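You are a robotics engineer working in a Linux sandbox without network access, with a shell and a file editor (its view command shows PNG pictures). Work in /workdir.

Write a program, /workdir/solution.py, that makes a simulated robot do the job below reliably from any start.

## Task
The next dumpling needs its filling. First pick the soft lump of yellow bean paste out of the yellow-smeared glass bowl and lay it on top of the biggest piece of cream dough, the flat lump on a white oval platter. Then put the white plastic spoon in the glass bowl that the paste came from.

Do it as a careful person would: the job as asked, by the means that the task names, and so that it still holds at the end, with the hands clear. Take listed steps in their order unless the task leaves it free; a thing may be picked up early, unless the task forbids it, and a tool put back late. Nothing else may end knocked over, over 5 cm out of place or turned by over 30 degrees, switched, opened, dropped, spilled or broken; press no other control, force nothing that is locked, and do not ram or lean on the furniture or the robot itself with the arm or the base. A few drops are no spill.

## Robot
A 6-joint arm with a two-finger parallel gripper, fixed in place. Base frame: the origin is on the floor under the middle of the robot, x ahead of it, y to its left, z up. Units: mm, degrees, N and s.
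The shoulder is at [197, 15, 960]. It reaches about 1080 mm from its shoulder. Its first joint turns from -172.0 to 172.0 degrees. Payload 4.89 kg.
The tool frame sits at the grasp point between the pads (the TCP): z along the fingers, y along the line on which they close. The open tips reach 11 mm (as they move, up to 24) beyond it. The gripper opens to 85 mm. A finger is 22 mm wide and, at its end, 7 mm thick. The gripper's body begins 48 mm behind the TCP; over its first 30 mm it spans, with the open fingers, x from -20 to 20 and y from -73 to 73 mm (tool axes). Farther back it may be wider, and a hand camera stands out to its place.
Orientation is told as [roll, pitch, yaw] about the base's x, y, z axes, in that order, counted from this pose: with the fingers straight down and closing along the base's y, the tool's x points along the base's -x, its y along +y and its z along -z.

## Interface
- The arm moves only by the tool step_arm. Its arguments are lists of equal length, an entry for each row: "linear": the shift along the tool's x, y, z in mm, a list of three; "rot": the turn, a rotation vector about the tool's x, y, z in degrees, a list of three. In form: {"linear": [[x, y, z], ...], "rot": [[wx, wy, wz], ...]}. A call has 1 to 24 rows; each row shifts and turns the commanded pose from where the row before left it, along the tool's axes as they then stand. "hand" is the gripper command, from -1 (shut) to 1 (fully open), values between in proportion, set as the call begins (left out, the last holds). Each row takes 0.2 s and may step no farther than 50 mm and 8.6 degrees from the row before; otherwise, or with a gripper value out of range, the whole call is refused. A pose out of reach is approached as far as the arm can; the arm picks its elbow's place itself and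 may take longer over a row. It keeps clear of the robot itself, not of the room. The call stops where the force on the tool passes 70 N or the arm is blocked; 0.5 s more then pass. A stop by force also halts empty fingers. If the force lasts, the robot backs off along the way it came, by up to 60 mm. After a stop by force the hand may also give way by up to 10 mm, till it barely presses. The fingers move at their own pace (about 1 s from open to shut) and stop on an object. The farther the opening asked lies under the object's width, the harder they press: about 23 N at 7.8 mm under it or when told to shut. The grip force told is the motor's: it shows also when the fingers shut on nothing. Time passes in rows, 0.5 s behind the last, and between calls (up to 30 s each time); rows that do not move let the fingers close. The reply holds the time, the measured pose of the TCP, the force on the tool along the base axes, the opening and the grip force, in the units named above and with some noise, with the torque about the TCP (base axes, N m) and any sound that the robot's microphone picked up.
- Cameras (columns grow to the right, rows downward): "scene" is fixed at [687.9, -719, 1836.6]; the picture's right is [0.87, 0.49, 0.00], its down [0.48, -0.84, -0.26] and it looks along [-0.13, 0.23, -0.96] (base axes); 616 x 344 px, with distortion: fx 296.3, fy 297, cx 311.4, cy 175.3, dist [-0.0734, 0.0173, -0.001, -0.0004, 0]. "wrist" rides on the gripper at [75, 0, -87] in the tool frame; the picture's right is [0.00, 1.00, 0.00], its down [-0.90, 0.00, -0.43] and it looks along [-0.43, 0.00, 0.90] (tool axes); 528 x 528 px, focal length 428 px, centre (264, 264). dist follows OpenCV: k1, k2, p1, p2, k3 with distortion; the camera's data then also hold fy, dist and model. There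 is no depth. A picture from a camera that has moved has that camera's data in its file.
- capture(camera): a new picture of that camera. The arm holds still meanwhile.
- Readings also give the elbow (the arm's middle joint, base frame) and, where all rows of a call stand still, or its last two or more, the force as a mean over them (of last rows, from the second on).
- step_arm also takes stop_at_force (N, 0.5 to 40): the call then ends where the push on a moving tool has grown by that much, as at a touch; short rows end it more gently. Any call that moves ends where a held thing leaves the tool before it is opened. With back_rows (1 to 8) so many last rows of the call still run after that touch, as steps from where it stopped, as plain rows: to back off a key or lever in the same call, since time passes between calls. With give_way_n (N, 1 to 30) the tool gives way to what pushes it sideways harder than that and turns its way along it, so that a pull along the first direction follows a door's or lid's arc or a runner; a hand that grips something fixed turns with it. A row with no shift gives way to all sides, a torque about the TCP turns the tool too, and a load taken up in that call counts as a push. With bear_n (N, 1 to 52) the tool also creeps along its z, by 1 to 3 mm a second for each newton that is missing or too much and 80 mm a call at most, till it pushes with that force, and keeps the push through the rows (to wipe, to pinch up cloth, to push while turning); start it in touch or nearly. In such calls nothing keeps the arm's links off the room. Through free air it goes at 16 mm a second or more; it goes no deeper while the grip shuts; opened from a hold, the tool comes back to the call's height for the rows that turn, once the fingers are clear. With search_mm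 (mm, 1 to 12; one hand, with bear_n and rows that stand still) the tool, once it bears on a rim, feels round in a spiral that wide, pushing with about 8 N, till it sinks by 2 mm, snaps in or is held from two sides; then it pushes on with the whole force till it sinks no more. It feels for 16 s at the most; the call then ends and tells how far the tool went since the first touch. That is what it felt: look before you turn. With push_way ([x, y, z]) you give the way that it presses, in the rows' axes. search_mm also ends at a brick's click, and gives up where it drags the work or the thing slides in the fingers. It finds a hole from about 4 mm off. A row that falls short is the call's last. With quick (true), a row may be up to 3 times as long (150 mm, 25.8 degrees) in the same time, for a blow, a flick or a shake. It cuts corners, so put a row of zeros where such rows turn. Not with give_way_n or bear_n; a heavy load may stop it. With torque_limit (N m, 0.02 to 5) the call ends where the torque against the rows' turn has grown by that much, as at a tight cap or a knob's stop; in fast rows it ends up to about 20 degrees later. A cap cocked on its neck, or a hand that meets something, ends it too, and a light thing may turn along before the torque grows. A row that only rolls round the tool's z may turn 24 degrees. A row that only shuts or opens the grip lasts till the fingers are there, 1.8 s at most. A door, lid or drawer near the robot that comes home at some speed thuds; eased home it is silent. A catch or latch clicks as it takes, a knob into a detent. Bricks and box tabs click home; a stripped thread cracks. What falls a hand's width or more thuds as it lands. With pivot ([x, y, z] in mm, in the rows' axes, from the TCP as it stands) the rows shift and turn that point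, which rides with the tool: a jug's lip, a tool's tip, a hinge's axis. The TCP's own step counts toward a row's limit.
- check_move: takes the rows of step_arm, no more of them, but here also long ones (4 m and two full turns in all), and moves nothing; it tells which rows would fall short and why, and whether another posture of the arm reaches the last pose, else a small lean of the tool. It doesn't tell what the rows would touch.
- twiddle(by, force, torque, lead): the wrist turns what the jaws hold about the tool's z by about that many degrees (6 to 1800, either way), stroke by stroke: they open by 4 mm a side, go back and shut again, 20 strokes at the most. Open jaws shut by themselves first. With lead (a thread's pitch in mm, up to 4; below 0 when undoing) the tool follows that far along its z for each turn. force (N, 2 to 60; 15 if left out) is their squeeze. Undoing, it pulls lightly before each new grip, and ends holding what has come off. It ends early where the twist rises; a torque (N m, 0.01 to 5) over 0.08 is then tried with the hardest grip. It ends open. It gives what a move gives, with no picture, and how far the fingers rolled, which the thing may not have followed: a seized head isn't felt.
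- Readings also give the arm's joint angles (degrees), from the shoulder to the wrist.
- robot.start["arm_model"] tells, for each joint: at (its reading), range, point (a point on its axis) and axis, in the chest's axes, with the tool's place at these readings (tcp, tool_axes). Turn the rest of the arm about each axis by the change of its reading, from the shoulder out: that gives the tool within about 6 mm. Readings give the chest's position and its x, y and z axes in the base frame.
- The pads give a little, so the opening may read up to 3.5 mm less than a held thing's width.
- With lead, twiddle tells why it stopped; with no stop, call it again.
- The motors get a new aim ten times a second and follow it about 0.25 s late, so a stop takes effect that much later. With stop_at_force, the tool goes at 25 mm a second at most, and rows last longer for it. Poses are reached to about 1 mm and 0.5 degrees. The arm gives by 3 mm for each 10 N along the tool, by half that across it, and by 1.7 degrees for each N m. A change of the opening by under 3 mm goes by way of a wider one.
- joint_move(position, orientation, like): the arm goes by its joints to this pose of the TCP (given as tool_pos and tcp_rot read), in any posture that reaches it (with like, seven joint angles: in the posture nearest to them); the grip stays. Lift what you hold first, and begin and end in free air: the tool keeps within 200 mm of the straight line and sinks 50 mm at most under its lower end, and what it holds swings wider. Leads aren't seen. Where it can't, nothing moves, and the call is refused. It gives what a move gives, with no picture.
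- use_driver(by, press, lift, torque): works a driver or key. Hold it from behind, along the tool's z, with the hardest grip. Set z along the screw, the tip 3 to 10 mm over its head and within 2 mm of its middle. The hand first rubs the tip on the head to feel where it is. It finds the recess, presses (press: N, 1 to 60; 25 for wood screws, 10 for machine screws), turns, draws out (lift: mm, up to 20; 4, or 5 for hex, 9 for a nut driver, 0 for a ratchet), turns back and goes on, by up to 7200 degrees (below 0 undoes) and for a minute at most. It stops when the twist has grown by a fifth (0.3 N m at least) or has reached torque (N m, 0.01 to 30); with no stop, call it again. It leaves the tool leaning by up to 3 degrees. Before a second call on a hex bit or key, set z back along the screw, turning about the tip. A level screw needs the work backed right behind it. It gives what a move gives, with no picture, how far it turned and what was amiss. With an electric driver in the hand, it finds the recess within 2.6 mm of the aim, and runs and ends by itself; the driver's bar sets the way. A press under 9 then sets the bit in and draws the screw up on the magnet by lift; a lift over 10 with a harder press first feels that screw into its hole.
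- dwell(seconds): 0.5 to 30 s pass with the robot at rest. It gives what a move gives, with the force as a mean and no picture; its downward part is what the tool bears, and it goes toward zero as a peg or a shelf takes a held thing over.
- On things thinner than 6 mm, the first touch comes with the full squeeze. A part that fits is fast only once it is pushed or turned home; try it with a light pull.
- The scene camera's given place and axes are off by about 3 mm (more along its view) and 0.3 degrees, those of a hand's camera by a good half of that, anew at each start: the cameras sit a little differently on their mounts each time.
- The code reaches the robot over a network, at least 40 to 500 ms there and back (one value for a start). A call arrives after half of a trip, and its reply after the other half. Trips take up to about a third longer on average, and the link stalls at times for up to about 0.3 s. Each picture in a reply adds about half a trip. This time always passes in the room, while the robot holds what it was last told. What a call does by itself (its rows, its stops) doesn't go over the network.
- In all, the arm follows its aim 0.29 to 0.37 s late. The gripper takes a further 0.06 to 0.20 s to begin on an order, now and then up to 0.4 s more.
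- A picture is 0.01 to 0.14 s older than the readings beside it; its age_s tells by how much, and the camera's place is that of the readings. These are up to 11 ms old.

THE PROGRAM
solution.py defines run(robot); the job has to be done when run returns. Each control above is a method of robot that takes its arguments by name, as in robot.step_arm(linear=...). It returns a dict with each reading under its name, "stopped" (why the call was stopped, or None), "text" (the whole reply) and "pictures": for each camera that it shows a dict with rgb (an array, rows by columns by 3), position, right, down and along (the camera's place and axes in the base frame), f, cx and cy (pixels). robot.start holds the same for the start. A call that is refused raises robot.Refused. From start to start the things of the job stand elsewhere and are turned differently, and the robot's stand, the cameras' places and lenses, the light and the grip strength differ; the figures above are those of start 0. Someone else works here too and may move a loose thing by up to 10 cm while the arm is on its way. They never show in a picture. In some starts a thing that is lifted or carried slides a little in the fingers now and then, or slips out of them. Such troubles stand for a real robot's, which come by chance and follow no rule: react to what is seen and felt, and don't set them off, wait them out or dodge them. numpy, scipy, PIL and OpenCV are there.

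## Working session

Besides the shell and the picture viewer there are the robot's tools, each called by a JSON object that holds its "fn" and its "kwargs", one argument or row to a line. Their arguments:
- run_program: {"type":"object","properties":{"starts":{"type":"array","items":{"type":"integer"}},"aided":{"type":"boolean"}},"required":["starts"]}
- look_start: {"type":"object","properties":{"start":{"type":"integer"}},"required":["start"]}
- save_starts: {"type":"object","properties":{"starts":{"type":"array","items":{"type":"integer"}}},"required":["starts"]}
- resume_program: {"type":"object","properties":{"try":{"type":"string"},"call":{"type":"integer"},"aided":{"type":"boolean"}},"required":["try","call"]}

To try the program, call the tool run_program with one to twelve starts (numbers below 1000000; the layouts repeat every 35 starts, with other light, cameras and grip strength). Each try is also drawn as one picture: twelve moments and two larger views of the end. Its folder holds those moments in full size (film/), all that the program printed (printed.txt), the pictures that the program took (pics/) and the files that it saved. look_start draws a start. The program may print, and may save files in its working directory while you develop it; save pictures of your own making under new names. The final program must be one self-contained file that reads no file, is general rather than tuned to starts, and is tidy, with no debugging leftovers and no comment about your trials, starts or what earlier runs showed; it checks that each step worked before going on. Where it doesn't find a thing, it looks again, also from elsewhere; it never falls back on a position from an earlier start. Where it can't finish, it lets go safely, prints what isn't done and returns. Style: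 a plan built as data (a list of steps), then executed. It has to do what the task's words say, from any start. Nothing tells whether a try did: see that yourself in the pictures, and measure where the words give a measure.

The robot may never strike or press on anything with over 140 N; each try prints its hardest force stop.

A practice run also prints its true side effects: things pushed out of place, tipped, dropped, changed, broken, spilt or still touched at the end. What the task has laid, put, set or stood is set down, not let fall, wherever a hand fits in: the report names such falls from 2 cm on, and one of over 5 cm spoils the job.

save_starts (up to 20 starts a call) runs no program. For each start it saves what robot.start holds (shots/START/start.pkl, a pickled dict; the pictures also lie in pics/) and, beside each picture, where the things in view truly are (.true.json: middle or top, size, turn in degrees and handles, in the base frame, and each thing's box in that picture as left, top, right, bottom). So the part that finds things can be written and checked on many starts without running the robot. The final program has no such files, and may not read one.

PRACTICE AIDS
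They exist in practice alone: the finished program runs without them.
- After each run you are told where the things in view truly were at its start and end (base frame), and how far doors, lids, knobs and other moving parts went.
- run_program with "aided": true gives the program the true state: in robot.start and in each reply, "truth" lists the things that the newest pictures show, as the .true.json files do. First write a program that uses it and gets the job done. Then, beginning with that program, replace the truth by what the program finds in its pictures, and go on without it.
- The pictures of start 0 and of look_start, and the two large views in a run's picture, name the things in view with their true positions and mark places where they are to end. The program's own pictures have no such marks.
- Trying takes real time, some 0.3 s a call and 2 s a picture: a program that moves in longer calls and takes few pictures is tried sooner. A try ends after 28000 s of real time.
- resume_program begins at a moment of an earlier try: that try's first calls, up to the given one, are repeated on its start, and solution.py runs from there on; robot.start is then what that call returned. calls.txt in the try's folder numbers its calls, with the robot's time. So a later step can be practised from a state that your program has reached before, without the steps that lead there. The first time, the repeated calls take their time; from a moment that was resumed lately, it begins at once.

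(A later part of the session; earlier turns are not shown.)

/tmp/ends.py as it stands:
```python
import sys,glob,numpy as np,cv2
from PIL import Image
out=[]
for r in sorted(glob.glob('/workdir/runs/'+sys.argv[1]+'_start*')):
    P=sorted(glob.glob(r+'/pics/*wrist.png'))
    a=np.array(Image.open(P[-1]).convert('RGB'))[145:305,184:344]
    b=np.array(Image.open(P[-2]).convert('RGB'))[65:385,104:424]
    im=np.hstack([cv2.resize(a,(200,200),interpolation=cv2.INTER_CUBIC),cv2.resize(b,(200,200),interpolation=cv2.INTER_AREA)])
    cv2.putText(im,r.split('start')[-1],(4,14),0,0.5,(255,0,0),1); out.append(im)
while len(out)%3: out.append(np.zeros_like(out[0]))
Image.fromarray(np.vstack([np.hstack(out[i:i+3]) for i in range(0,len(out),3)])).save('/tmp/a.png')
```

View /workdir/runs/108_start229/film.png

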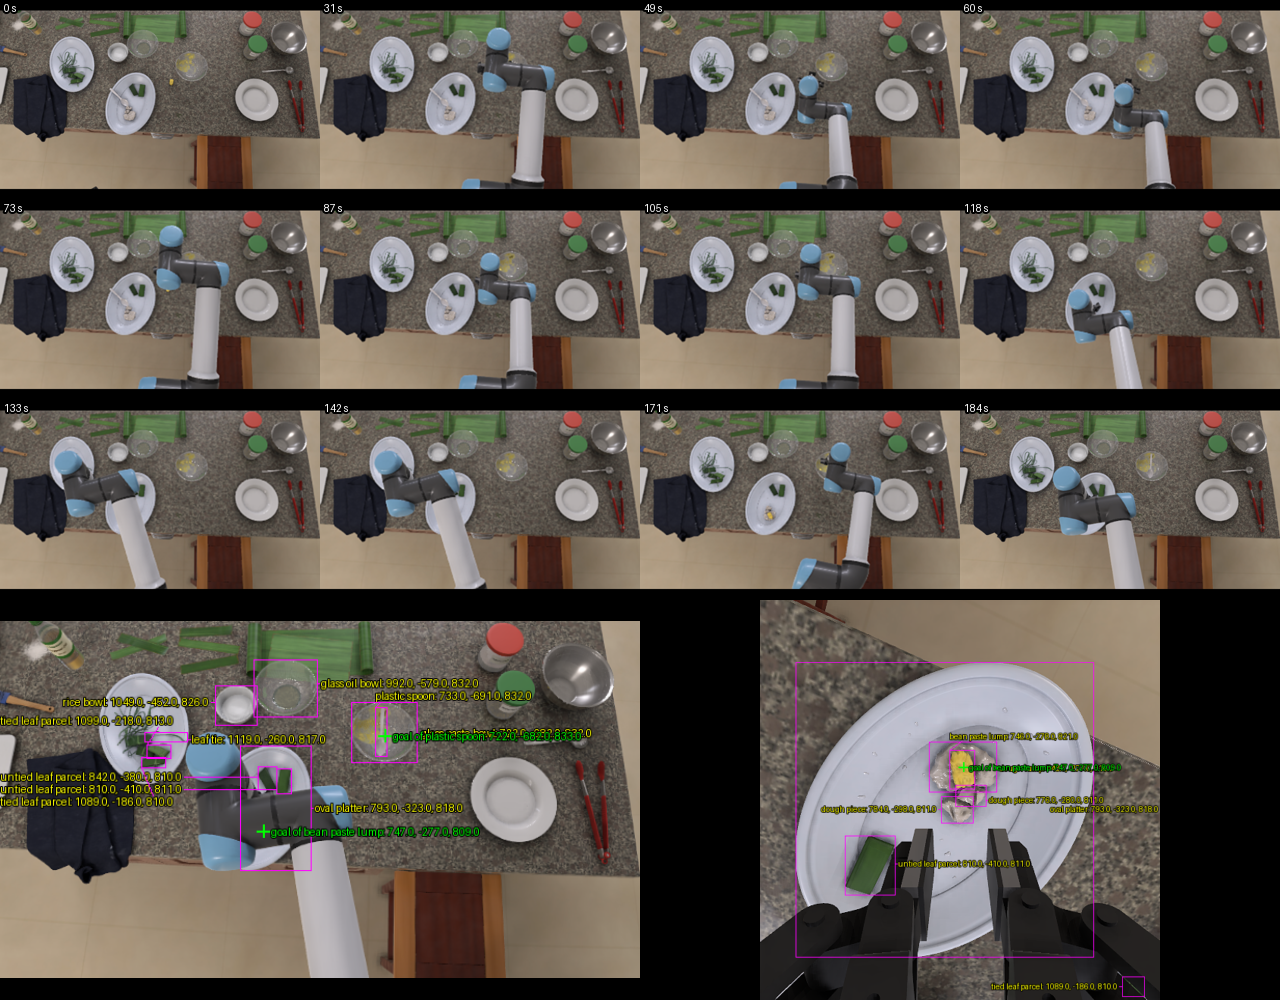

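{"fn": "run_program", "kwargs": {
  "starts": [235,236,237,238,239,240,241,242,243,244,245,246]
}}

```text
start 235: the program ran to its end; ended at 115 s after 61 calls; force stops 0; side effects: none; picture: runs/109_start235/film.png
truly, at the start (base frame, mm): bean paste lump middle [741.0, -560.0, 805.0]; dough lump middle [748.0, -277.0, 810.0]; plastic spoon middle [859.0, -298.0, 823.0], turned -174.0 degrees; glass paste bowl middle [726.0, -695.0, 832.0], turned 82.0 degrees
truly, at the end (base frame, mm): bean paste lump middle [748.0, -278.0, 821.0]; dough lump middle [748.0, -277.0, 810.0]; plastic spoon middle [733.0, -702.0, 831.0], turned 134.0 degrees; glass paste bowl middle [726.0, -695.0, 832.0], turned 82.0 degrees; dough piece middle [776.0, -280.0, 811.0]; dough piece middle [784.0, -298.0, 811.0]; oval platter middle [793.0, -323.0, 818.0], turned -151.0 degrees; untied leaf parcel middle [842.0, -380.0, 810.0]; untied leaf parcel middle [810.0, -410.0, 811.0]; rice bowl middle [1049.0, -452.0, 826.0], turned -135.0 degrees; tied leaf parcel middle [1089.0, -185.0, 810.0]; tied leaf parcel middle [1099.0, -218.0, 813.0]; leaf tie middle [1119.0, -260.0, 817.0]; glass oil bowl middle [992.0, -579.0, 832.0], turned -135.0 degrees; tied leaf parcel middle [1127.0, -188.0, 810.0]
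truly, parts that move: top island drawer unit drawer slides from 0 (shut) to 475 (open) mm: 0 at the start, 0 to 0 on the way, 0 at the end
Done: the paste lies on the dough and the spoon in the paste bowl.

start 236: the program ran to its end; ended at 100 s after 59 calls; force stops 0; side effects: none; picture: runs/109_start236/film.png
truly, at the start (base frame, mm): bean paste lump middle [706.0, -525.0, 805.0]; dough lump middle [712.0, -242.0, 810.0]; plastic spoon middle [824.0, -263.0, 823.0], turned -174.0 degrees; glass paste bowl middle [551.0, -614.0, 832.0], turned 121.0 degrees; leaf shred middle [547.0, -424.0, 801.0]; leaf shred middle [553.0, -433.0, 801.0]
truly, at the end (base frame, mm): bean paste lump middle [710.0, -244.0, 821.0]; dough lump middle [712.0, -242.0, 810.0]; plastic spoon middle [559.0, -623.0, 831.0], turned 129.0 degrees; glass paste bowl middle [551.0, -615.0, 832.0], turned 121.0 degrees; dough piece middle [741.0, -245.0, 811.0]; dough piece middle [749.0, -263.0, 811.0]; oval platter middle [758.0, -288.0, 818.0], turned -151.0 degrees; untied leaf parcel middle [806.0, -345.0, 810.0]; untied leaf parcel middle [775.0, -375.0, 811.0]; rice bowl middle [1013.0, -417.0, 826.0], turned -135.0 degrees; tied leaf parcel middle [1054.0, -150.0, 810.0]; tied leaf parcel middle [1064.0, -182.0, 813.0]; leaf tie middle [1083.0, -225.0, 817.0]; glass oil bowl middle [956.0, -544.0, 832.0], turned -135.0 degrees
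truly, parts that move: top island drawer unit drawer slides from 0 (shut) to 475 (open) mm: 0 at the start, 0 to 0 on the way, 0 at the end
Done: the paste lies on the dough and the spoon in the paste bowl.

start 237: the program ran to its end; ended at 96 s after 59 calls; force stops 0; side effects: none; picture: runs/109_start237/film.png
truly, at the start (base frame, mm): bean paste lump middle [671.0, -489.0, 805.0]; dough lump middle [677.0, -207.0, 810.0]; plastic spoon middle [788.0, -228.0, 823.0], turned -174.0 degrees; glass paste bowl middle [485.0, -537.0, 832.0], turned -137.0 degrees; dough piece middle [706.0, -209.0, 811.0]; dough piece middle [713.0, -228.0, 811.0]; oval platter middle [723.0, -252.0, 818.0], turned -151.0 degrees
truly, at the end (base frame, mm): bean paste lump middle [674.0, -209.0, 821.0]; dough lump middle [677.0, -207.0, 810.0]; plastic spoon middle [492.0, -550.0, 832.0], turned 128.0 degrees; glass paste bowl middle [486.0, -538.0, 832.0], turned -137.0 degrees; dough piece middle [706.0, -209.0, 811.0]; dough piece middle [713.0, -228.0, 811.0]; oval platter middle [723.0, -252.0, 818.0], turned -151.0 degrees; untied leaf parcel middle [771.0, -310.0, 810.0]; untied leaf parcel middle [739.0, -339.0, 811.0]; rice bowl middle [978.0, -381.0, 826.0], turned -135.0 degrees; glass oil bowl middle [921.0, -509.0, 832.0], turned -135.0 degrees
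truly, parts that move: top island drawer unit drawer slides from 0 (shut) to 475 (open) mm: 0 at the start, 0 to 0 on the way, 0 at the end
Done: the paste lies on the dough and the spoon in the paste bowl.

start 238: the program ran to its end; ended at 109 s after 59 calls; force stops 0; side effects: none; picture: runs/109_start238/film.png
truly, at the start (base frame, mm): bean paste lump middle [635.0, -524.0, 805.0]; dough lump middle [642.0, -242.0, 810.0]; plastic spoon middle [753.0, -263.0, 823.0], turned -174.0 degrees; glass paste bowl middle [628.0, -691.0, 832.0], turned 178.0 degrees; dough piece middle [670.0, -245.0, 811.0]; dough piece middle [678.0, -263.0, 811.0]
truly, at the end (base frame, mm): bean paste lump middle [640.0, -245.0, 821.0]; dough lump middle [642.0, -242.0, 810.0]; plastic spoon middle [633.0, -698.0, 831.0], turned 130.0 degrees; glass paste bowl middle [628.0, -691.0, 832.0], turned 178.0 degrees; dough piece middle [670.0, -245.0, 811.0]; dough piece middle [678.0, -263.0, 811.0]; oval platter middle [687.0, -288.0, 818.0], turned -150.0 degrees; untied leaf parcel middle [736.0, -345.0, 810.0]; untied leaf parcel middle [704.0, -375.0, 811.0]; rice bowl middle [943.0, -417.0, 826.0], turned -135.0 degrees; tied leaf parcel middle [983.0, -150.0, 810.0]; tied leaf parcel middle [993.0, -182.0, 813.0]; leaf tie middle [1013.0, -225.0, 817.0]; glass oil bowl middle [886.0, -544.0, 832.0], turned -135.0 degrees
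truly, parts that move: top island drawer unit drawer slides from 0 (shut) to 475 (open) mm: 0 at the start, 0 to 0 on the way, 0 at the end
Done: the paste lies on the dough and the spoon in the paste bowl.

start 239: the program ran to its end; ended at 104 s after 59 calls; force stops 0; side effects: none; picture: runs/109_start239/film.png
truly, at the start (base frame, mm): bean paste lump middle [706.0, -524.0, 805.0]; dough lump middle [712.0, -242.0, 810.0]; plastic spoon middle [824.0, -263.0, 823.0], turned -174.0 degrees; glass paste bowl middle [629.0, -701.0, 832.0], turned -52.0 degrees
truly, at the end (base frame, mm): bean paste lump middle [711.0, -242.0, 821.0]; dough lump middle [712.0, -242.0, 810.0]; plastic spoon middle [639.0, -707.0, 831.0], turned 130.0 degrees; glass paste bowl middle [629.0, -701.0, 832.0], turned -52.0 degrees; dough piece middle [741.0, -245.0, 811.0]; dough piece middle [749.0, -263.0, 811.0]; oval platter middle [758.0, -287.0, 818.0], turned -150.0 degrees; untied leaf parcel middle [806.0, -345.0, 810.0]; untied leaf parcel middle [775.0, -374.0, 811.0]; rice bowl middle [1013.0, -417.0, 826.0], turned -135.0 degrees; tied leaf parcel middle [1054.0, -150.0, 810.0]; tied leaf parcel middle [1064.0, -182.0, 813.0]; leaf tie middle [1083.0, -225.0, 817.0]; glass oil bowl middle [956.0, -544.0, 832.0], turned -135.0 degrees
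truly, parts that move: top island drawer unit drawer slides from 0 (shut) to 475 (open) mm: 0 at the start, 0 to 0 on the way, 0 at the end
Done: the paste lies on the dough and the spoon in the paste bowl.

start 240: the program ran to its end; ended at 94 s after 59 calls; force stops 0; side effects: none; picture: runs/109_start240/film.png
truly, at the start (base frame, mm): bean paste lump middle [671.0, -489.0, 805.0]; dough lump middle [677.0, -207.0, 810.0]; plastic spoon middle [788.0, -227.0, 823.0], turned -174.0 degrees; glass paste bowl middle [627.0, -655.0, 832.0], turned 51.0 degrees; leaf shred middle [512.0, -388.0, 801.0]; leaf shred middle [518.0, -397.0, 801.0]; dough piece middle [706.0, -209.0, 811.0]; dough piece middle [713.0, -228.0, 811.0]; oval platter middle [723.0, -252.0, 818.0], turned -150.0 degrees; untied leaf parcel middle [739.0, -339.0, 811.0]
truly, at the end (base frame, mm): bean paste lump middle [675.0, -208.0, 821.0]; dough lump middle [677.0, -207.0, 810.0]; plastic spoon middle [635.0, -663.0, 831.0], turned 132.0 degrees; glass paste bowl middle [627.0, -655.0, 832.0], turned 51.0 degrees; dough piece middle [706.0, -209.0, 811.0]; dough piece middle [714.0, -228.0, 811.0]; oval platter middle [723.0, -252.0, 818.0], turned -150.0 degrees; untied leaf parcel middle [771.0, -309.0, 810.0]; untied leaf parcel middle [739.0, -339.0, 811.0]; rice bowl middle [978.0, -381.0, 826.0], turned -135.0 degrees; tied leaf parcel middle [1018.0, -115.0, 810.0]; tied leaf parcel middle [1029.0, -147.0, 813.0]; leaf tie middle [1048.0, -189.0, 817.0]; glass oil bowl middle [921.0, -508.0, 832.0], turned -135.0 degrees
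truly, parts that move: top island drawer unit drawer slides from 0 (shut) to 475 (open) mm: 0 at the start, 0 to 0 on the way, 0 at the end
Done: the paste lies on the dough and the spoon in the paste bowl.

start 241: the program ran to its end; ended at 102 s after 59 calls; force stops 0; side effects: none; picture: runs/109_start241/film.png
truly, at the start (base frame, mm): bean paste lump middle [706.0, -524.0, 805.0]; dough lump middle [712.0, -242.0, 810.0]; plastic spoon middle [824.0, -263.0, 823.0], turned -174.0 degrees; glass paste bowl middle [684.0, -685.0, 832.0], turned 113.0 degrees; leaf shred middle [547.0, -424.0, 801.0]; leaf shred middle [553.0, -433.0, 801.0]; dough piece middle [741.0, -245.0, 811.0]; dough piece middle [749.0, -263.0, 811.0]; oval platter middle [758.0, -288.0, 818.0], turned -150.0 degrees
truly, at the end (base frame, mm): bean paste lump middle [710.0, -244.0, 821.0]; dough lump middle [712.0, -242.0, 810.0]; plastic spoon middle [688.0, -692.0, 831.0], turned 132.0 degrees; glass paste bowl middle [684.0, -685.0, 832.0], turned 113.0 degrees; dough piece middle [741.0, -245.0, 811.0]; dough piece middle [749.0, -263.0, 811.0]; oval platter middle [758.0, -288.0, 818.0], turned -150.0 degrees; untied leaf parcel middle [806.0, -345.0, 810.0]; untied leaf parcel middle [775.0, -374.0, 811.0]; rice bowl middle [1013.0, -417.0, 826.0], turned -135.0 degrees; tied leaf parcel middle [1054.0, -150.0, 810.0]; tied leaf parcel middle [1064.0, -182.0, 813.0]; leaf tie middle [1083.0, -225.0, 817.0]; glass oil bowl middle [956.0, -544.0, 832.0], turned -135.0 degrees
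truly, parts that move: top island drawer unit drawer slides from 0 (shut) to 475 (open) mm: 0 at the start, 0 to 0 on the way, 0 at the end
Done: the paste lies on the dough and the spoon in the paste bowl.

start 242: the program ran to its end; ended at 101 s after 59 calls; force stops 0; side effects: none; picture: runs/109_start242/film.png
truly, at the start (base frame, mm): bean paste lump middle [671.0, -489.0, 805.0]; dough lump middle [677.0, -207.0, 810.0]; plastic spoon middle [788.0, -227.0, 823.0], turned -174.0 degrees; glass paste bowl middle [692.0, -663.0, 832.0], turned -146.0 degrees
truly, at the end (base frame, mm): bean paste lump middle [674.0, -208.0, 821.0]; dough lump middle [677.0, -207.0, 810.0]; plastic spoon middle [701.0, -672.0, 831.0], turned 134.0 degrees; glass paste bowl middle [692.0, -664.0, 832.0], turned -146.0 degrees; dough piece middle [706.0, -209.0, 811.0]; dough piece middle [714.0, -228.0, 811.0]; oval platter middle [723.0, -252.0, 818.0], turned -150.0 degrees; untied leaf parcel middle [771.0, -309.0, 810.0]; untied leaf parcel middle [739.0, -339.0, 811.0]; tie offcut middle [995.0, -109.0, 814.0]; rice bowl middle [978.0, -381.0, 826.0], turned -135.0 degrees; tied leaf parcel middle [1018.0, -115.0, 810.0]; glass oil bowl middle [921.0, -508.0, 832.0], turned -135.0 degrees
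truly, parts that move: top island drawer unit drawer slides from 0 (shut) to 475 (open) mm: 0 at the start, 0 to 0 on the way, 0 at the end
Done: the paste lies on the dough and the spoon in the paste bowl.

start 243: the program ran to its end; ended at 107 s after 59 calls; force stops 0; side effects: none; picture: runs/109_start243/film.png
truly, at the start (base frame, mm): bean paste lump middle [706.0, -524.0, 805.0]; dough lump middle [712.0, -242.0, 810.0]; plastic spoon middle [824.0, -263.0, 823.0], turned -174.0 degrees; glass paste bowl middle [691.0, -727.0, 832.0], turned -173.0 degrees; dough piece middle [741.0, -245.0, 811.0]; dough piece middle [749.0, -263.0, 811.0]; oval platter middle [758.0, -288.0, 818.0], turned -150.0 degrees
truly, at the end (base frame, mm): bean paste lump middle [712.0, -245.0, 821.0]; dough lump middle [712.0, -242.0, 810.0]; plastic spoon middle [702.0, -742.0, 832.0], turned 130.0 degrees; glass paste bowl middle [691.0, -728.0, 832.0], turned -173.0 degrees; dough piece middle [741.0, -245.0, 811.0]; dough piece middle [749.0, -263.0, 811.0]; oval platter middle [758.0, -288.0, 818.0], turned -150.0 degrees; untied leaf parcel middle [806.0, -345.0, 810.0]; untied leaf parcel middle [775.0, -374.0, 811.0]; rice bowl middle [1013.0, -417.0, 826.0], turned -135.0 degrees; tied leaf parcel middle [1054.0, -150.0, 810.0]; tied leaf parcel middle [1064.0, -182.0, 813.0]; leaf tie middle [1083.0, -225.0, 817.0]; glass oil bowl middle [956.0, -544.0, 832.0], turned -135.0 degrees
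truly, parts that move: top island drawer unit drawer slides from 0 (shut) to 475 (open) mm: 0 at the start, 0 to 0 on the way, 0 at the end
Done: the paste lies on the dough and the spoon in the paste bowl.

start 244: the program ran to its end; ended at 101 s after 55 calls; force stops 0; side effects: none; picture: runs/109_start244/film.png
truly, at the start (base frame, mm): bean paste lump middle [706.0, -525.0, 805.0]; dough lump middle [712.0, -242.0, 810.0]; plastic spoon middle [824.0, -263.0, 823.0], turned -174.0 degrees; glass paste bowl middle [624.0, -681.0, 832.0], turned 113.0 degrees; leaf shred middle [547.0, -424.0, 801.0]; leaf shred middle [553.0, -433.0, 801.0]
truly, at the end (base frame, mm): bean paste lump middle [710.0, -245.0, 821.0]; dough lump middle [712.0, -242.0, 810.0]; plastic spoon middle [630.0, -689.0, 831.0], turned 130.0 degrees; glass paste bowl middle [624.0, -681.0, 832.0], turned 113.0 degrees; dough piece middle [741.0, -245.0, 811.0]; dough piece middle [749.0, -263.0, 811.0]; oval platter middle [758.0, -288.0, 818.0], turned -151.0 degrees; untied leaf parcel middle [806.0, -345.0, 810.0]; untied leaf parcel middle [775.0, -375.0, 811.0]; rice bowl middle [1013.0, -417.0, 826.0], turned -135.0 degrees; tied leaf parcel middle [1054.0, -150.0, 810.0]; tied leaf parcel middle [1064.0, -182.0, 813.0]; leaf tie middle [1083.0, -225.0, 817.0]; glass oil bowl middle [956.0, -544.0, 832.0], turned -135.0 degrees
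truly, parts that move: top island drawer unit drawer slides from 0 (shut) to 475 (open) mm: 0 at the start, 0 to 0 on the way, 0 at the end
Done: the paste lies on the dough and the spoon in the paste bowl.

start 245: the program ran to its end; ended at 105 s after 59 calls; force stops 0; side effects: none; picture: runs/109_start245/film.png
truly, at the start (base frame, mm): bean paste lump middle [671.0, -560.0, 805.0]; dough lump middle [677.0, -277.0, 810.0]; plastic spoon middle [788.0, -298.0, 823.0], turned -174.0 degrees; glass paste bowl middle [625.0, -753.0, 832.0], turned -28.0 degrees; dough piece middle [706.0, -280.0, 811.0]; dough piece middle [713.0, -298.0, 811.0]; oval platter middle [723.0, -323.0, 818.0], turned -150.0 degrees
truly, at the end (base frame, mm): bean paste lump middle [675.0, -277.0, 821.0]; dough lump middle [677.0, -277.0, 810.0]; plastic spoon middle [632.0, -762.0, 831.0], turned 128.0 degrees; glass paste bowl middle [625.0, -753.0, 832.0], turned -29.0 degrees; dough piece middle [706.0, -280.0, 811.0]; dough piece middle [714.0, -298.0, 811.0]; oval platter middle [723.0, -323.0, 818.0], turned -151.0 degrees; untied leaf parcel middle [771.0, -380.0, 810.0]; untied leaf parcel middle [739.0, -410.0, 811.0]; rice bowl middle [978.0, -452.0, 826.0], turned -135.0 degrees; tied leaf parcel middle [1018.0, -185.0, 810.0]; tied leaf parcel middle [1029.0, -218.0, 813.0]; leaf tie middle [1048.0, -260.0, 817.0]; glass oil bowl middle [921.0, -579.0, 832.0], turned -135.0 degrees; tied leaf parcel middle [1056.0, -188.0, 810.0]
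truly, parts that move: top island drawer unit drawer slides from 0 (shut) to 475 (open) mm: 0 at the start, 0 to 0 on the way, 0 at the end
Done: the paste lies on the dough and the spoon in the paste bowl.

start 246: the program ran to its end; ended at 101 s after 59 calls; force stops 0; side effects: none; picture: runs/109_start246/film.png
truly, at the start (base frame, mm): bean paste lump middle [635.0, -524.0, 805.0]; dough lump middle [642.0, -242.0, 810.0]; plastic spoon middle [753.0, -263.0, 823.0], turned -174.0 degrees; glass paste bowl middle [523.0, -620.0, 832.0], turned -140.0 degrees; leaf shred middle [482.0, -433.0, 801.0]; leaf shred middle [476.0, -424.0, 801.0]; dinner plate middle [262.0, -785.0, 812.0], turned -135.0 degrees
truly, at the end (base frame, mm): bean paste lump middle [640.0, -245.0, 821.0]; dough lump middle [642.0, -242.0, 810.0]; plastic spoon middle [530.0, -632.0, 832.0], turned 127.0 degrees; glass paste bowl middle [523.0, -621.0, 832.0], turned -140.0 degrees; dough piece middle [670.0, -245.0, 811.0]; dough piece middle [678.0, -263.0, 811.0]; oval platter middle [687.0, -288.0, 818.0], turned -150.0 degrees; untied leaf parcel middle [736.0, -345.0, 810.0]; untied leaf parcel middle [704.0, -375.0, 811.0]; rice bowl middle [943.0, -417.0, 826.0], turned -135.0 degrees; glass oil bowl middle [886.0, -544.0, 832.0], turned -135.0 degrees
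Done: the paste lies on the dough and the spoon in the paste bowl.
```

```bash
cd /workdir; python3 /tmp/ends.py 109
```

```text
(no output)
```

View /tmp/a.png

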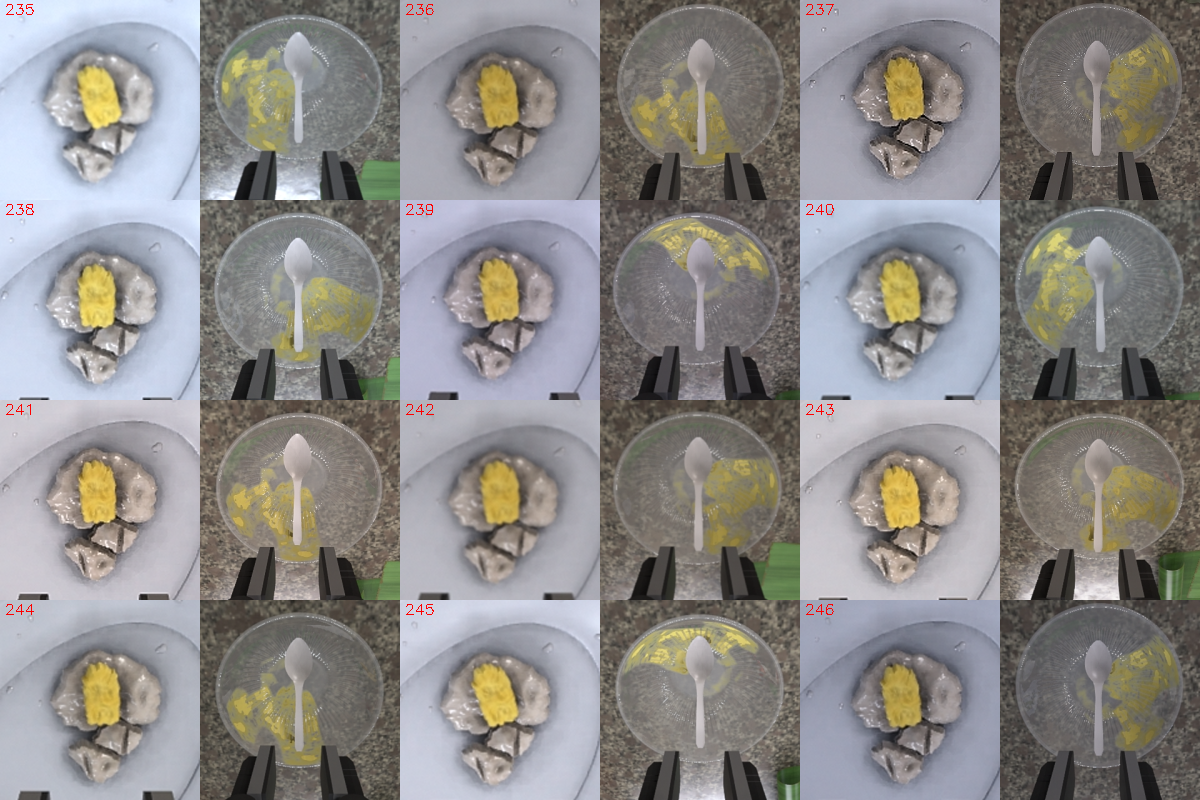

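{"fn": "run_program", "kwargs": {
  "starts": [247,248,249,250,251,252,253,254,255,256,257]
}}

```text
start 247: the program ran to its end; ended at 103 s after 59 calls; force stops 0; side effects: none; picture: runs/110_start247/film.png
truly, at the start (base frame, mm): bean paste lump middle [777.0, -524.0, 805.0]; dough lump middle [783.0, -242.0, 810.0]; plastic spoon middle [894.0, -263.0, 823.0], turned -174.0 degrees; glass paste bowl middle [697.0, -717.0, 832.0], turned -106.0 degrees; leaf shred middle [618.0, -424.0, 801.0]; leaf shred middle [624.0, -432.0, 801.0]
truly, at the end (base frame, mm): bean paste lump middle [780.0, -243.0, 821.0]; dough lump middle [783.0, -242.0, 810.0]; plastic spoon middle [709.0, -729.0, 832.0], turned 132.0 degrees; glass paste bowl middle [698.0, -717.0, 832.0], turned -107.0 degrees; dough piece middle [812.0, -245.0, 811.0]; dough piece middle [820.0, -263.0, 811.0]; oval platter middle [829.0, -287.0, 818.0], turned -150.0 degrees; untied leaf parcel middle [877.0, -345.0, 810.0]; untied leaf parcel middle [845.0, -374.0, 811.0]; rice bowl middle [1084.0, -417.0, 826.0], turned -135.0 degrees; tied leaf parcel middle [1125.0, -150.0, 810.0]; tied leaf parcel middle [1135.0, -182.0, 813.0]; leaf tie middle [1154.0, -225.0, 817.0]; glass oil bowl middle [1027.0, -544.0, 832.0], turned -135.0 degrees; tied leaf parcel middle [1162.0, -153.0, 810.0]
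truly, parts that move: top island drawer unit drawer slides from 0 (shut) to 475 (open) mm: 0 at the start, 0 to 0 on the way, 0 at the end; second island drawer unit drawer slides from 0 (shut) to 475 (open) mm: 0 at the start, 0 to 0 on the way, 0 at the end; third island drawer unit drawer slides from 0 (shut) to 475 (open) mm: 0 at the start, 0 to 0 on the way, 0 at the end
Done: the paste lies on the dough and the spoon in the paste bowl.

start 248: the program ran to its end; ended at 122 s after 59 calls; force stops 0; side effects: none; picture: runs/110_start248/film.png
truly, at the start (base frame, mm): bean paste lump middle [706.0, -525.0, 805.0]; dough lump middle [712.0, -242.0, 810.0]; plastic spoon middle [824.0, -263.0, 823.0], turned -174.0 degrees; glass paste bowl middle [677.0, -727.0, 832.0], turned -45.0 degrees; dough piece middle [741.0, -245.0, 811.0]; dough piece middle [749.0, -263.0, 811.0]; oval platter middle [758.0, -288.0, 818.0], turned -151.0 degrees
truly, at the end (base frame, mm): bean paste lump middle [712.0, -236.0, 821.0]; dough lump middle [712.0, -242.0, 810.0]; plastic spoon middle [685.0, -733.0, 831.0], turned 131.0 degrees; glass paste bowl middle [677.0, -727.0, 832.0], turned -45.0 degrees; dough piece middle [741.0, -245.0, 811.0]; dough piece middle [749.0, -263.0, 811.0]; oval platter middle [758.0, -288.0, 818.0], turned -151.0 degrees; untied leaf parcel middle [806.0, -345.0, 810.0]; untied leaf parcel middle [775.0, -375.0, 811.0]; rice bowl middle [1013.0, -417.0, 826.0], turned -135.0 degrees; glass oil bowl middle [956.0, -544.0, 832.0], turned -135.0 degrees
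truly, parts that move: top island drawer unit drawer slides from 0 (shut) to 475 (open) mm: 0 at the start, 0 to 0 on the way, 0 at the end
Done: the paste lies on the dough and the spoon in the paste bowl.

start 249: the program ran to its end; ended at 120 s after 59 calls; force stops 0; side effects: none; picture: runs/110_start249/film.png
truly, at the start (base frame, mm): bean paste lump middle [741.0, -489.0, 805.0]; dough lump middle [748.0, -207.0, 810.0]; plastic spoon middle [859.0, -227.0, 823.0], turned -174.0 degrees; glass paste bowl middle [677.0, -679.0, 832.0], turned -88.0 degrees
truly, at the end (base frame, mm): bean paste lump middle [745.0, -210.0, 821.0]; dough lump middle [748.0, -207.0, 810.0]; plastic spoon middle [685.0, -689.0, 832.0], turned 131.0 degrees; glass paste bowl middle [677.0, -680.0, 832.0], turned -88.0 degrees; dough piece middle [776.0, -209.0, 811.0]; dough piece middle [784.0, -228.0, 811.0]; oval platter middle [793.0, -252.0, 818.0], turned -150.0 degrees; untied leaf parcel middle [842.0, -309.0, 810.0]; untied leaf parcel middle [810.0, -339.0, 811.0]; rice bowl middle [1049.0, -381.0, 826.0], turned -135.0 degrees; tied leaf parcel middle [1089.0, -115.0, 810.0]; tied leaf parcel middle [1099.0, -147.0, 813.0]; leaf tie middle [1119.0, -189.0, 817.0]; glass oil bowl middle [992.0, -508.0, 832.0], turned -135.0 degrees
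truly, parts that move: top island drawer unit drawer slides from 0 (shut) to 475 (open) mm: 0 at the start, 0 to 0 on the way, 0 at the end
Done: the paste lies on the dough and the spoon in the paste bowl.

start 250: the program ran to its end; ended at 120 s after 61 calls; force stops 0; side effects: none; picture: runs/110_start250/film.png
truly, at the start (base frame, mm): bean paste lump middle [706.0, -595.0, 805.0]; dough lump middle [712.0, -313.0, 810.0]; plastic spoon middle [824.0, -334.0, 823.0], turned -174.0 degrees; glass paste bowl middle [673.0, -719.0, 832.0], turned -42.0 degrees; dough piece middle [741.0, -315.0, 811.0]; dough piece middle [749.0, -334.0, 811.0]; oval platter middle [758.0, -358.0, 818.0], turned -150.0 degrees
truly, at the end (base frame, mm): bean paste lump middle [711.0, -316.0, 821.0]; dough lump middle [712.0, -313.0, 810.0]; plastic spoon middle [678.0, -730.0, 832.0], turned 130.0 degrees; glass paste bowl middle [673.0, -719.0, 832.0], turned -42.0 degrees; dough piece middle [741.0, -315.0, 811.0]; dough piece middle [749.0, -334.0, 811.0]; oval platter middle [758.0, -358.0, 818.0], turned -150.0 degrees; untied leaf parcel middle [806.0, -416.0, 810.0]; untied leaf parcel middle [775.0, -445.0, 811.0]; rice bowl middle [1013.0, -487.0, 826.0], turned -135.0 degrees; tied leaf parcel middle [1054.0, -221.0, 810.0]; tied leaf parcel middle [1064.0, -253.0, 813.0]; leaf tie middle [1083.0, -296.0, 817.0]; glass oil bowl middle [956.0, -614.0, 832.0], turned -135.0 degrees
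truly, parts that move: top island drawer unit drawer slides from 0 (shut) to 475 (open) mm: 0 at the start, 0 to 0 on the way, 0 at the end; second island drawer unit drawer slides from 0 (shut) to 475 (open) mm: 0 at the start, 0 to 0 on the way, 0 at the end; third island drawer unit drawer slides from 0 (shut) to 475 (open) mm: 0 at the start, 0 to 0 on the way, 0 at the end
Done: the paste lies on the dough and the spoon in the paste bowl.

start 251: the program ran to its end; ended at 97 s after 59 calls; force stops 0; side effects: none; picture: runs/110_start251/film.png
truly, at the start (base frame, mm): bean paste lump middle [671.0, -560.0, 805.0]; dough lump middle [677.0, -277.0, 810.0]; plastic spoon middle [788.0, -298.0, 823.0], turned -174.0 degrees; glass paste bowl middle [541.0, -689.0, 832.0], turned -142.0 degrees; leaf shred middle [512.0, -459.0, 801.0]; leaf shred middle [518.0, -468.0, 801.0]; dough piece middle [706.0, -280.0, 811.0]; dough piece middle [713.0, -298.0, 811.0]; oval platter middle [723.0, -323.0, 818.0], turned -150.0 degrees; untied leaf parcel middle [739.0, -410.0, 811.0]; untied leaf parcel middle [771.0, -380.0, 810.0]
truly, at the end (base frame, mm): bean paste lump middle [678.0, -277.0, 821.0]; dough lump middle [677.0, -277.0, 810.0]; plastic spoon middle [547.0, -699.0, 831.0], turned 125.0 degrees; glass paste bowl middle [541.0, -690.0, 832.0], turned -142.0 degrees; dough piece middle [706.0, -280.0, 811.0]; dough piece middle [714.0, -298.0, 811.0]; oval platter middle [723.0, -323.0, 818.0], turned -150.0 degrees; untied leaf parcel middle [771.0, -380.0, 810.0]; untied leaf parcel middle [739.0, -410.0, 811.0]; rice bowl middle [978.0, -452.0, 826.0], turned -135.0 degrees; tied leaf parcel middle [1018.0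, -185.0, 810.0]; tied leaf parcel middle [1029.0, -218.0, 813.0]; leaf tie middle [1048.0, -260.0, 817.0]; glass oil bowl middle [921.0, -579.0, 832.0], turned -135.0 degrees; tied leaf parcel middle [1056.0, -188.0, 810.0]
truly, parts that move: top island drawer unit drawer slides from 0 (shut) to 475 (open) mm: 0 at the start, 0 to 0 on the way, 0 at the end
Done: the paste lies on the dough and the spoon in the paste bowl.

start 252: the program ran to its end; ended at 153 s after 83 calls; force stops 0; side effects: none; picture: runs/110_start252/film.png
truly, at the start (base frame, mm): bean paste lump middle [671.0, -489.0, 805.0]; dough lump middle [677.0, -207.0, 810.0]; plastic spoon middle [788.0, -227.0, 823.0], turned -174.0 degrees; glass paste bowl middle [598.0, -593.0, 832.0], turned -141.0 degrees; leaf shred middle [512.0, -388.0, 801.0]; leaf shred middle [518.0, -397.0, 801.0]; dough piece middle [706.0, -209.0, 811.0]; oval platter middle [723.0, -252.0, 818.0], turned -150.0 degrees; dough piece middle [713.0, -228.0, 811.0]; untied leaf parcel middle [739.0, -339.0, 811.0]; dinner plate middle [297.0, -749.0, 812.0], turned -135.0 degrees
truly, at the end (base frame, mm): bean paste lump middle [675.0, -208.0, 821.0]; dough lump middle [677.0, -207.0, 810.0]; plastic spoon middle [607.0, -605.0, 832.0], turned 132.0 degrees; glass paste bowl middle [599.0, -595.0, 832.0], turned -141.0 degrees; dough piece middle [706.0, -209.0, 811.0]; dough piece middle [713.0, -228.0, 811.0]; oval platter middle [723.0, -252.0, 818.0], turned -150.0 degrees; untied leaf parcel middle [771.0, -309.0, 810.0]; untied leaf parcel middle [739.0, -339.0, 811.0]; leaf shred middle [512.0, -388.0, 801.0]; leaf shred middle [518.0, -397.0, 801.0]; rice bowl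 middle [978.0, -381.0, 826.0], turned -135.0 degrees; tied leaf parcel middle [1018.0, -115.0, 810.0]; tied leaf parcel middle [1029.0, -147.0, 813.0]; leaf tie middle [1048.0, -189.0, 817.0]; glass oil bowl middle [921.0, -508.0, 832.0], turned -135.0 degrees
truly, parts that move: top island drawer unit drawer slides from 0 (shut) to 475 (open) mm: 0 at the start, 0 to 0 on the way, 0 at the end
Done: the paste lies on the dough and the spoon in the paste bowl.

start 253: the program ran to its end; ended at 151 s after 83 calls; force stops 0; side effects: none; picture: runs/110_start253/film.png
truly, at the start (base frame, mm): bean paste lump middle [706.0, -595.0, 805.0]; dough lump middle [712.0, -313.0, 810.0]; plastic spoon middle [824.0, -334.0, 823.0], turned -174.0 degrees; glass paste bowl middle [615.0, -672.0, 832.0], turned 162.0 degrees
truly, at the end (base frame, mm): bean paste lump middle [710.0, -315.0, 821.0]; dough lump middle [712.0, -313.0, 810.0]; plastic spoon middle [621.0, -678.0, 830.0], turned 130.0 degrees; glass paste bowl middle [615.0, -671.0, 832.0], turned 162.0 degrees; dough piece middle [741.0, -315.0, 811.0]; dough piece middle [749.0, -334.0, 811.0]; oval platter middle [758.0, -358.0, 818.0], turned -150.0 degrees; untied leaf parcel middle [806.0, -416.0, 810.0]; untied leaf parcel middle [775.0, -445.0, 811.0]; rice bowl middle [1013.0, -487.0, 826.0], turned -135.0 degrees; tied leaf parcel middle [1054.0, -221.0, 810.0]; tied leaf parcel middle [1064.0, -253.0, 813.0]; top island drawer unit drawer middle [726.0, -566.0, 684.0], slid to 0.0 (shut 0.0, open 475.0); leaf tie middle [1083.0, -296.0, 817.0]; glass oil bowl middle [956.0, -614.0, 832.0], turned -135.0 degrees; tied leaf parcel middle [1091.0, -224.0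, 810.0]
truly, parts that move: top island drawer unit drawer slides from 0 (shut) to 475 (open) mm: 0 at the start, 0 to 0 on the way, 0 at the end; second island drawer unit drawer slides from 0 (shut) to 475 (open) mm: 0 at the start, 0 to 0 on the way, 0 at the end; third island drawer unit drawer slides from 0 (shut) to 475 (open) mm: 0 at the start, 0 to 0 on the way, 0 at the end
Done: the paste lies on the dough and the spoon in the paste bowl.

start 254: the program ran to its end; ended at 99 s after 59 calls; force stops 0; side effects: none; picture: runs/110_start254/film.png
truly, at the start (base frame, mm): bean paste lump middle [741.0, -560.0, 805.0]; dough lump middle [748.0, -277.0, 810.0]; plastic spoon middle [859.0, -298.0, 823.0], turned -174.0 degrees; glass paste bowl middle [658.0, -753.0, 832.0], turned -56.0 degrees
truly, at the end (base frame, mm): bean paste lump middle [747.0, -276.0, 821.0]; dough lump middle [748.0, -277.0, 810.0]; plastic spoon middle [673.0, -761.0, 832.0], turned 130.0 degrees; glass paste bowl middle [659.0, -754.0, 832.0], turned -56.0 degrees; dough piece middle [776.0, -280.0, 811.0]; dough piece middle [784.0, -298.0, 811.0]; oval platter middle [793.0, -323.0, 818.0], turned -150.0 degrees; untied leaf parcel middle [842.0, -380.0, 810.0]; untied leaf parcel middle [810.0, -410.0, 811.0]; tie offcut middle [1065.0, -179.0, 814.0]; rice bowl middle [1049.0, -452.0, 826.0], turned -135.0 degrees; tied leaf parcel middle [1089.0, -185.0, 810.0]; glass oil bowl middle [992.0, -579.0, 832.0], turned -135.0 degrees
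truly, parts that move: top island drawer unit drawer slides from 0 (shut) to 475 (open) mm: 0 at the start, 0 to 0 on the way, 0 at the end
Done: the paste lies on the dough and the spoon in the paste bowl.

start 255: the program ran to its end; ended at 147 s after 83 calls; force stops 0; side effects: none; picture: runs/110_start255/film.png
truly, at the start (base frame, mm): bean paste lump middle [671.0, -489.0, 805.0]; dough lump middle [677.0, -207.0, 810.0]; plastic spoon middle [788.0, -227.0, 823.0], turned -174.0 degrees; glass paste bowl middle [575.0, -539.0, 832.0], turned 18.0 degrees; dough piece middle [706.0, -209.0, 811.0]; dough piece middle [713.0, -228.0, 811.0]; oval platter middle [723.0, -252.0, 818.0], turned -150.0 degrees
truly, at the end (base frame, mm): bean paste lump middle [678.0, -207.0, 821.0]; dough lump middle [677.0, -207.0, 810.0]; plastic spoon middle [588.0, -547.0, 832.0], turned 134.0 degrees; glass paste bowl middle [575.0, -540.0, 832.0], turned 17.0 degrees; dough piece middle [706.0, -209.0, 811.0]; dough piece middle [714.0, -228.0, 811.0]; oval platter middle [723.0, -252.0, 818.0], turned -150.0 degrees; untied leaf parcel middle [771.0, -309.0, 810.0]; untied leaf parcel middle [739.0, -339.0, 811.0]; leaf shred middle [518.0, -397.0, 801.0]; rice bowl middle [978.0, -381.0, 826.0], turned -135.0 degrees; tied leaf parcel middle [1029.0, -147.0, 813.0]; glass oil bowl middle [921.0, -508.0, 832.0], turned -135.0 degrees
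truly, parts that move: top island drawer unit drawer slides from 0 (shut) to 475 (open) mm: 0 at the start, 0 to 0 on the way, 0 at the end
Done: the paste lies on the dough and the spoon in the paste bowl.

start 256: the program ran to its end; ended at 112 s after 59 calls; force stops 0; side effects: none; picture: runs/110_start256/film.png
truly, at the start (base frame, mm): bean paste lump middle [741.0, -560.0, 805.0]; dough lump middle [748.0, -277.0, 810.0]; plastic spoon middle [859.0, -298.0, 823.0], turned -174.0 degrees; glass paste bowl middle [727.0, -759.0, 832.0], turned -174.0 degrees; dough piece middle [776.0, -280.0, 811.0]; dough piece middle [784.0, -298.0, 811.0]; oval platter middle [793.0, -323.0, 818.0], turned -150.0 degrees
truly, at the end (base frame, mm): bean paste lump middle [746.0, -280.0, 821.0]; dough lump middle [748.0, -277.0, 810.0]; plastic spoon middle [736.0, -771.0, 832.0], turned 132.0 degrees; glass paste bowl middle [727.0, -759.0, 832.0], turned -174.0 degrees; dough piece middle [776.0, -280.0, 811.0]; dough piece middle [784.0, -298.0, 811.0]; oval platter middle [793.0, -323.0, 818.0], turned -150.0 degrees; untied leaf parcel middle [842.0, -380.0, 810.0]; untied leaf parcel middle [810.0, -410.0, 811.0]; rice bowl middle [1049.0, -452.0, 826.0], turned -135.0 degrees; tied leaf parcel middle [1089.0, -185.0, 810.0]; tied leaf parcel middle [1099.0, -218.0, 813.0]; leaf tie middle [1119.0, -260.0, 817.0]; glass oil bowl middle [992.0, -579.0, 832.0], turned -135.0 degrees; tied leaf parcel middle [1127.0, -188.0, 810.0]
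truly, parts that move: top island drawer unit drawer slides from 0 (shut) to 475 (open) mm: 0 at the start, 0 to 0 on the way, 0 at the end
Done: the paste lies on the dough and the spoon in the paste bowl.

start 257: the program ran to its end; ended at 153 s after 83 calls; force stops 0; side effects: none; picture: runs/110_start257/film.png
truly, at the start (base frame, mm): bean paste lump middle [706.0, -595.0, 805.0]; dough lump middle [712.0, -313.0, 810.0]; plastic spoon middle [824.0, -334.0, 823.0], turned -174.0 degrees; glass paste bowl middle [620.0, -657.0, 832.0], turned -3.0 degrees; leaf shred middle [547.0, -494.0, 801.0]; leaf shred middle [553.0, -503.0, 801.0]; dinner plate middle [333.0, -856.0, 812.0], turned -135.0 degrees
truly, at the end (base frame, mm): bean paste lump middle [712.0, -311.0, 821.0]; dough lump middle [712.0, -313.0, 810.0]; plastic spoon middle [630.0, -667.0, 832.0], turned 130.0 degrees; glass paste bowl middle [619.0, -657.0, 832.0], turned -3.0 degrees; dough piece middle [741.0, -315.0, 811.0]; dough piece middle [749.0, -334.0, 811.0]; oval platter middle [758.0, -358.0, 818.0], turned -150.0 degrees; untied leaf parcel middle [806.0, -416.0, 810.0]; untied leaf parcel middle [775.0, -445.0, 811.0]; rice bowl middle [1013.0, -487.0, 826.0], turned -135.0 degrees; tied leaf parcel middle [1054.0, -221.0, 810.0]; glass oil bowl middle [956.0, -614.0, 832.0], turned -135.0 degrees; tied leaf parcel middle [1091.0, -224.0, 810.0]
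truly, parts that move: top island drawer unit drawer slides from 0 (shut) to 475 (open) mm: 0 at the start, 0 to 0 on the way, 0 at the end
Done: the paste lies on the dough and the spoon in the paste bowl.
```

```bash
cd /workdir; python3 /tmp/ends.py 110; python3 - <<'E'
import glob,cv2,numpy as np
out=[]
for r in sorted(glob.glob('/workdir/runs/108_start*')):
    a=cv2.imread(r+'/film.png')[705:835,895:1025]; a=cv2.resize(a,(200,200),interpolation=cv2.INTER_CUBIC)
    cv2.putText(a,r.split('start')[-1],(4,14),0,0.5,(0,0,255),1); out.append(a)
cv2.imwrite('/tmp/b.png',np.vstack([cv2.imread('/tmp/a.png'),np.hstack(out[:6]),np.hstack(out[6:])]))
E
md5sum solution.py dev/final_v7.py runs/110_start257/solution.py
```

```text
1d45b461eaed9d940c246ca42438d1f3  solution.py
1d45b461eaed9d940c246ca42438d1f3  dev/final_v7.py
1d45b461eaed9d940c246ca42438d1f3  runs/110_start257/solution.py
```

View /tmp/b.png

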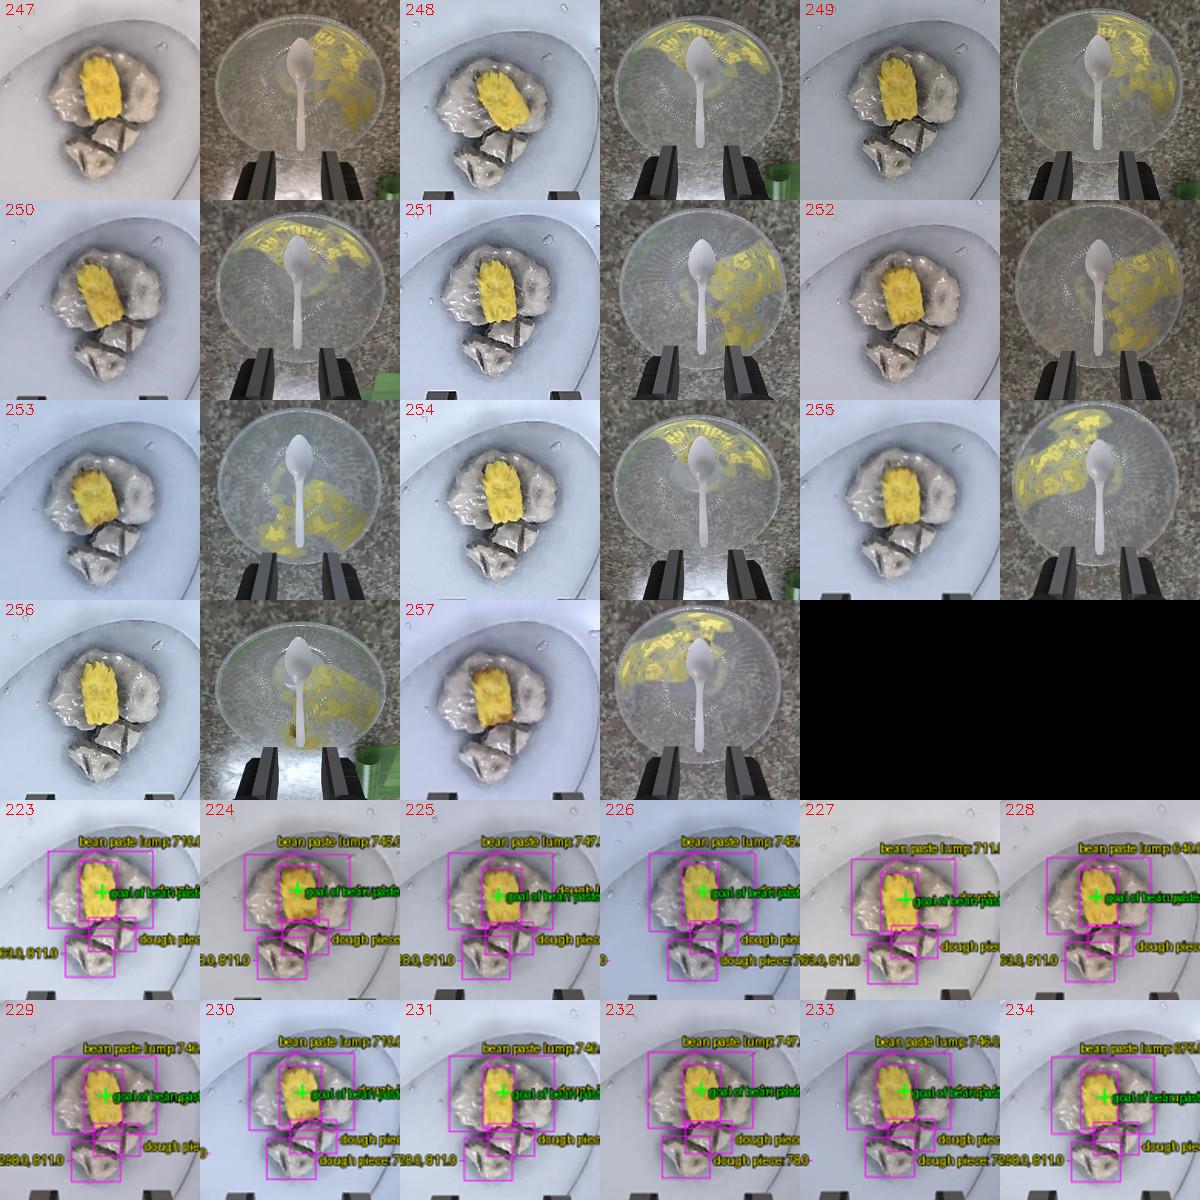

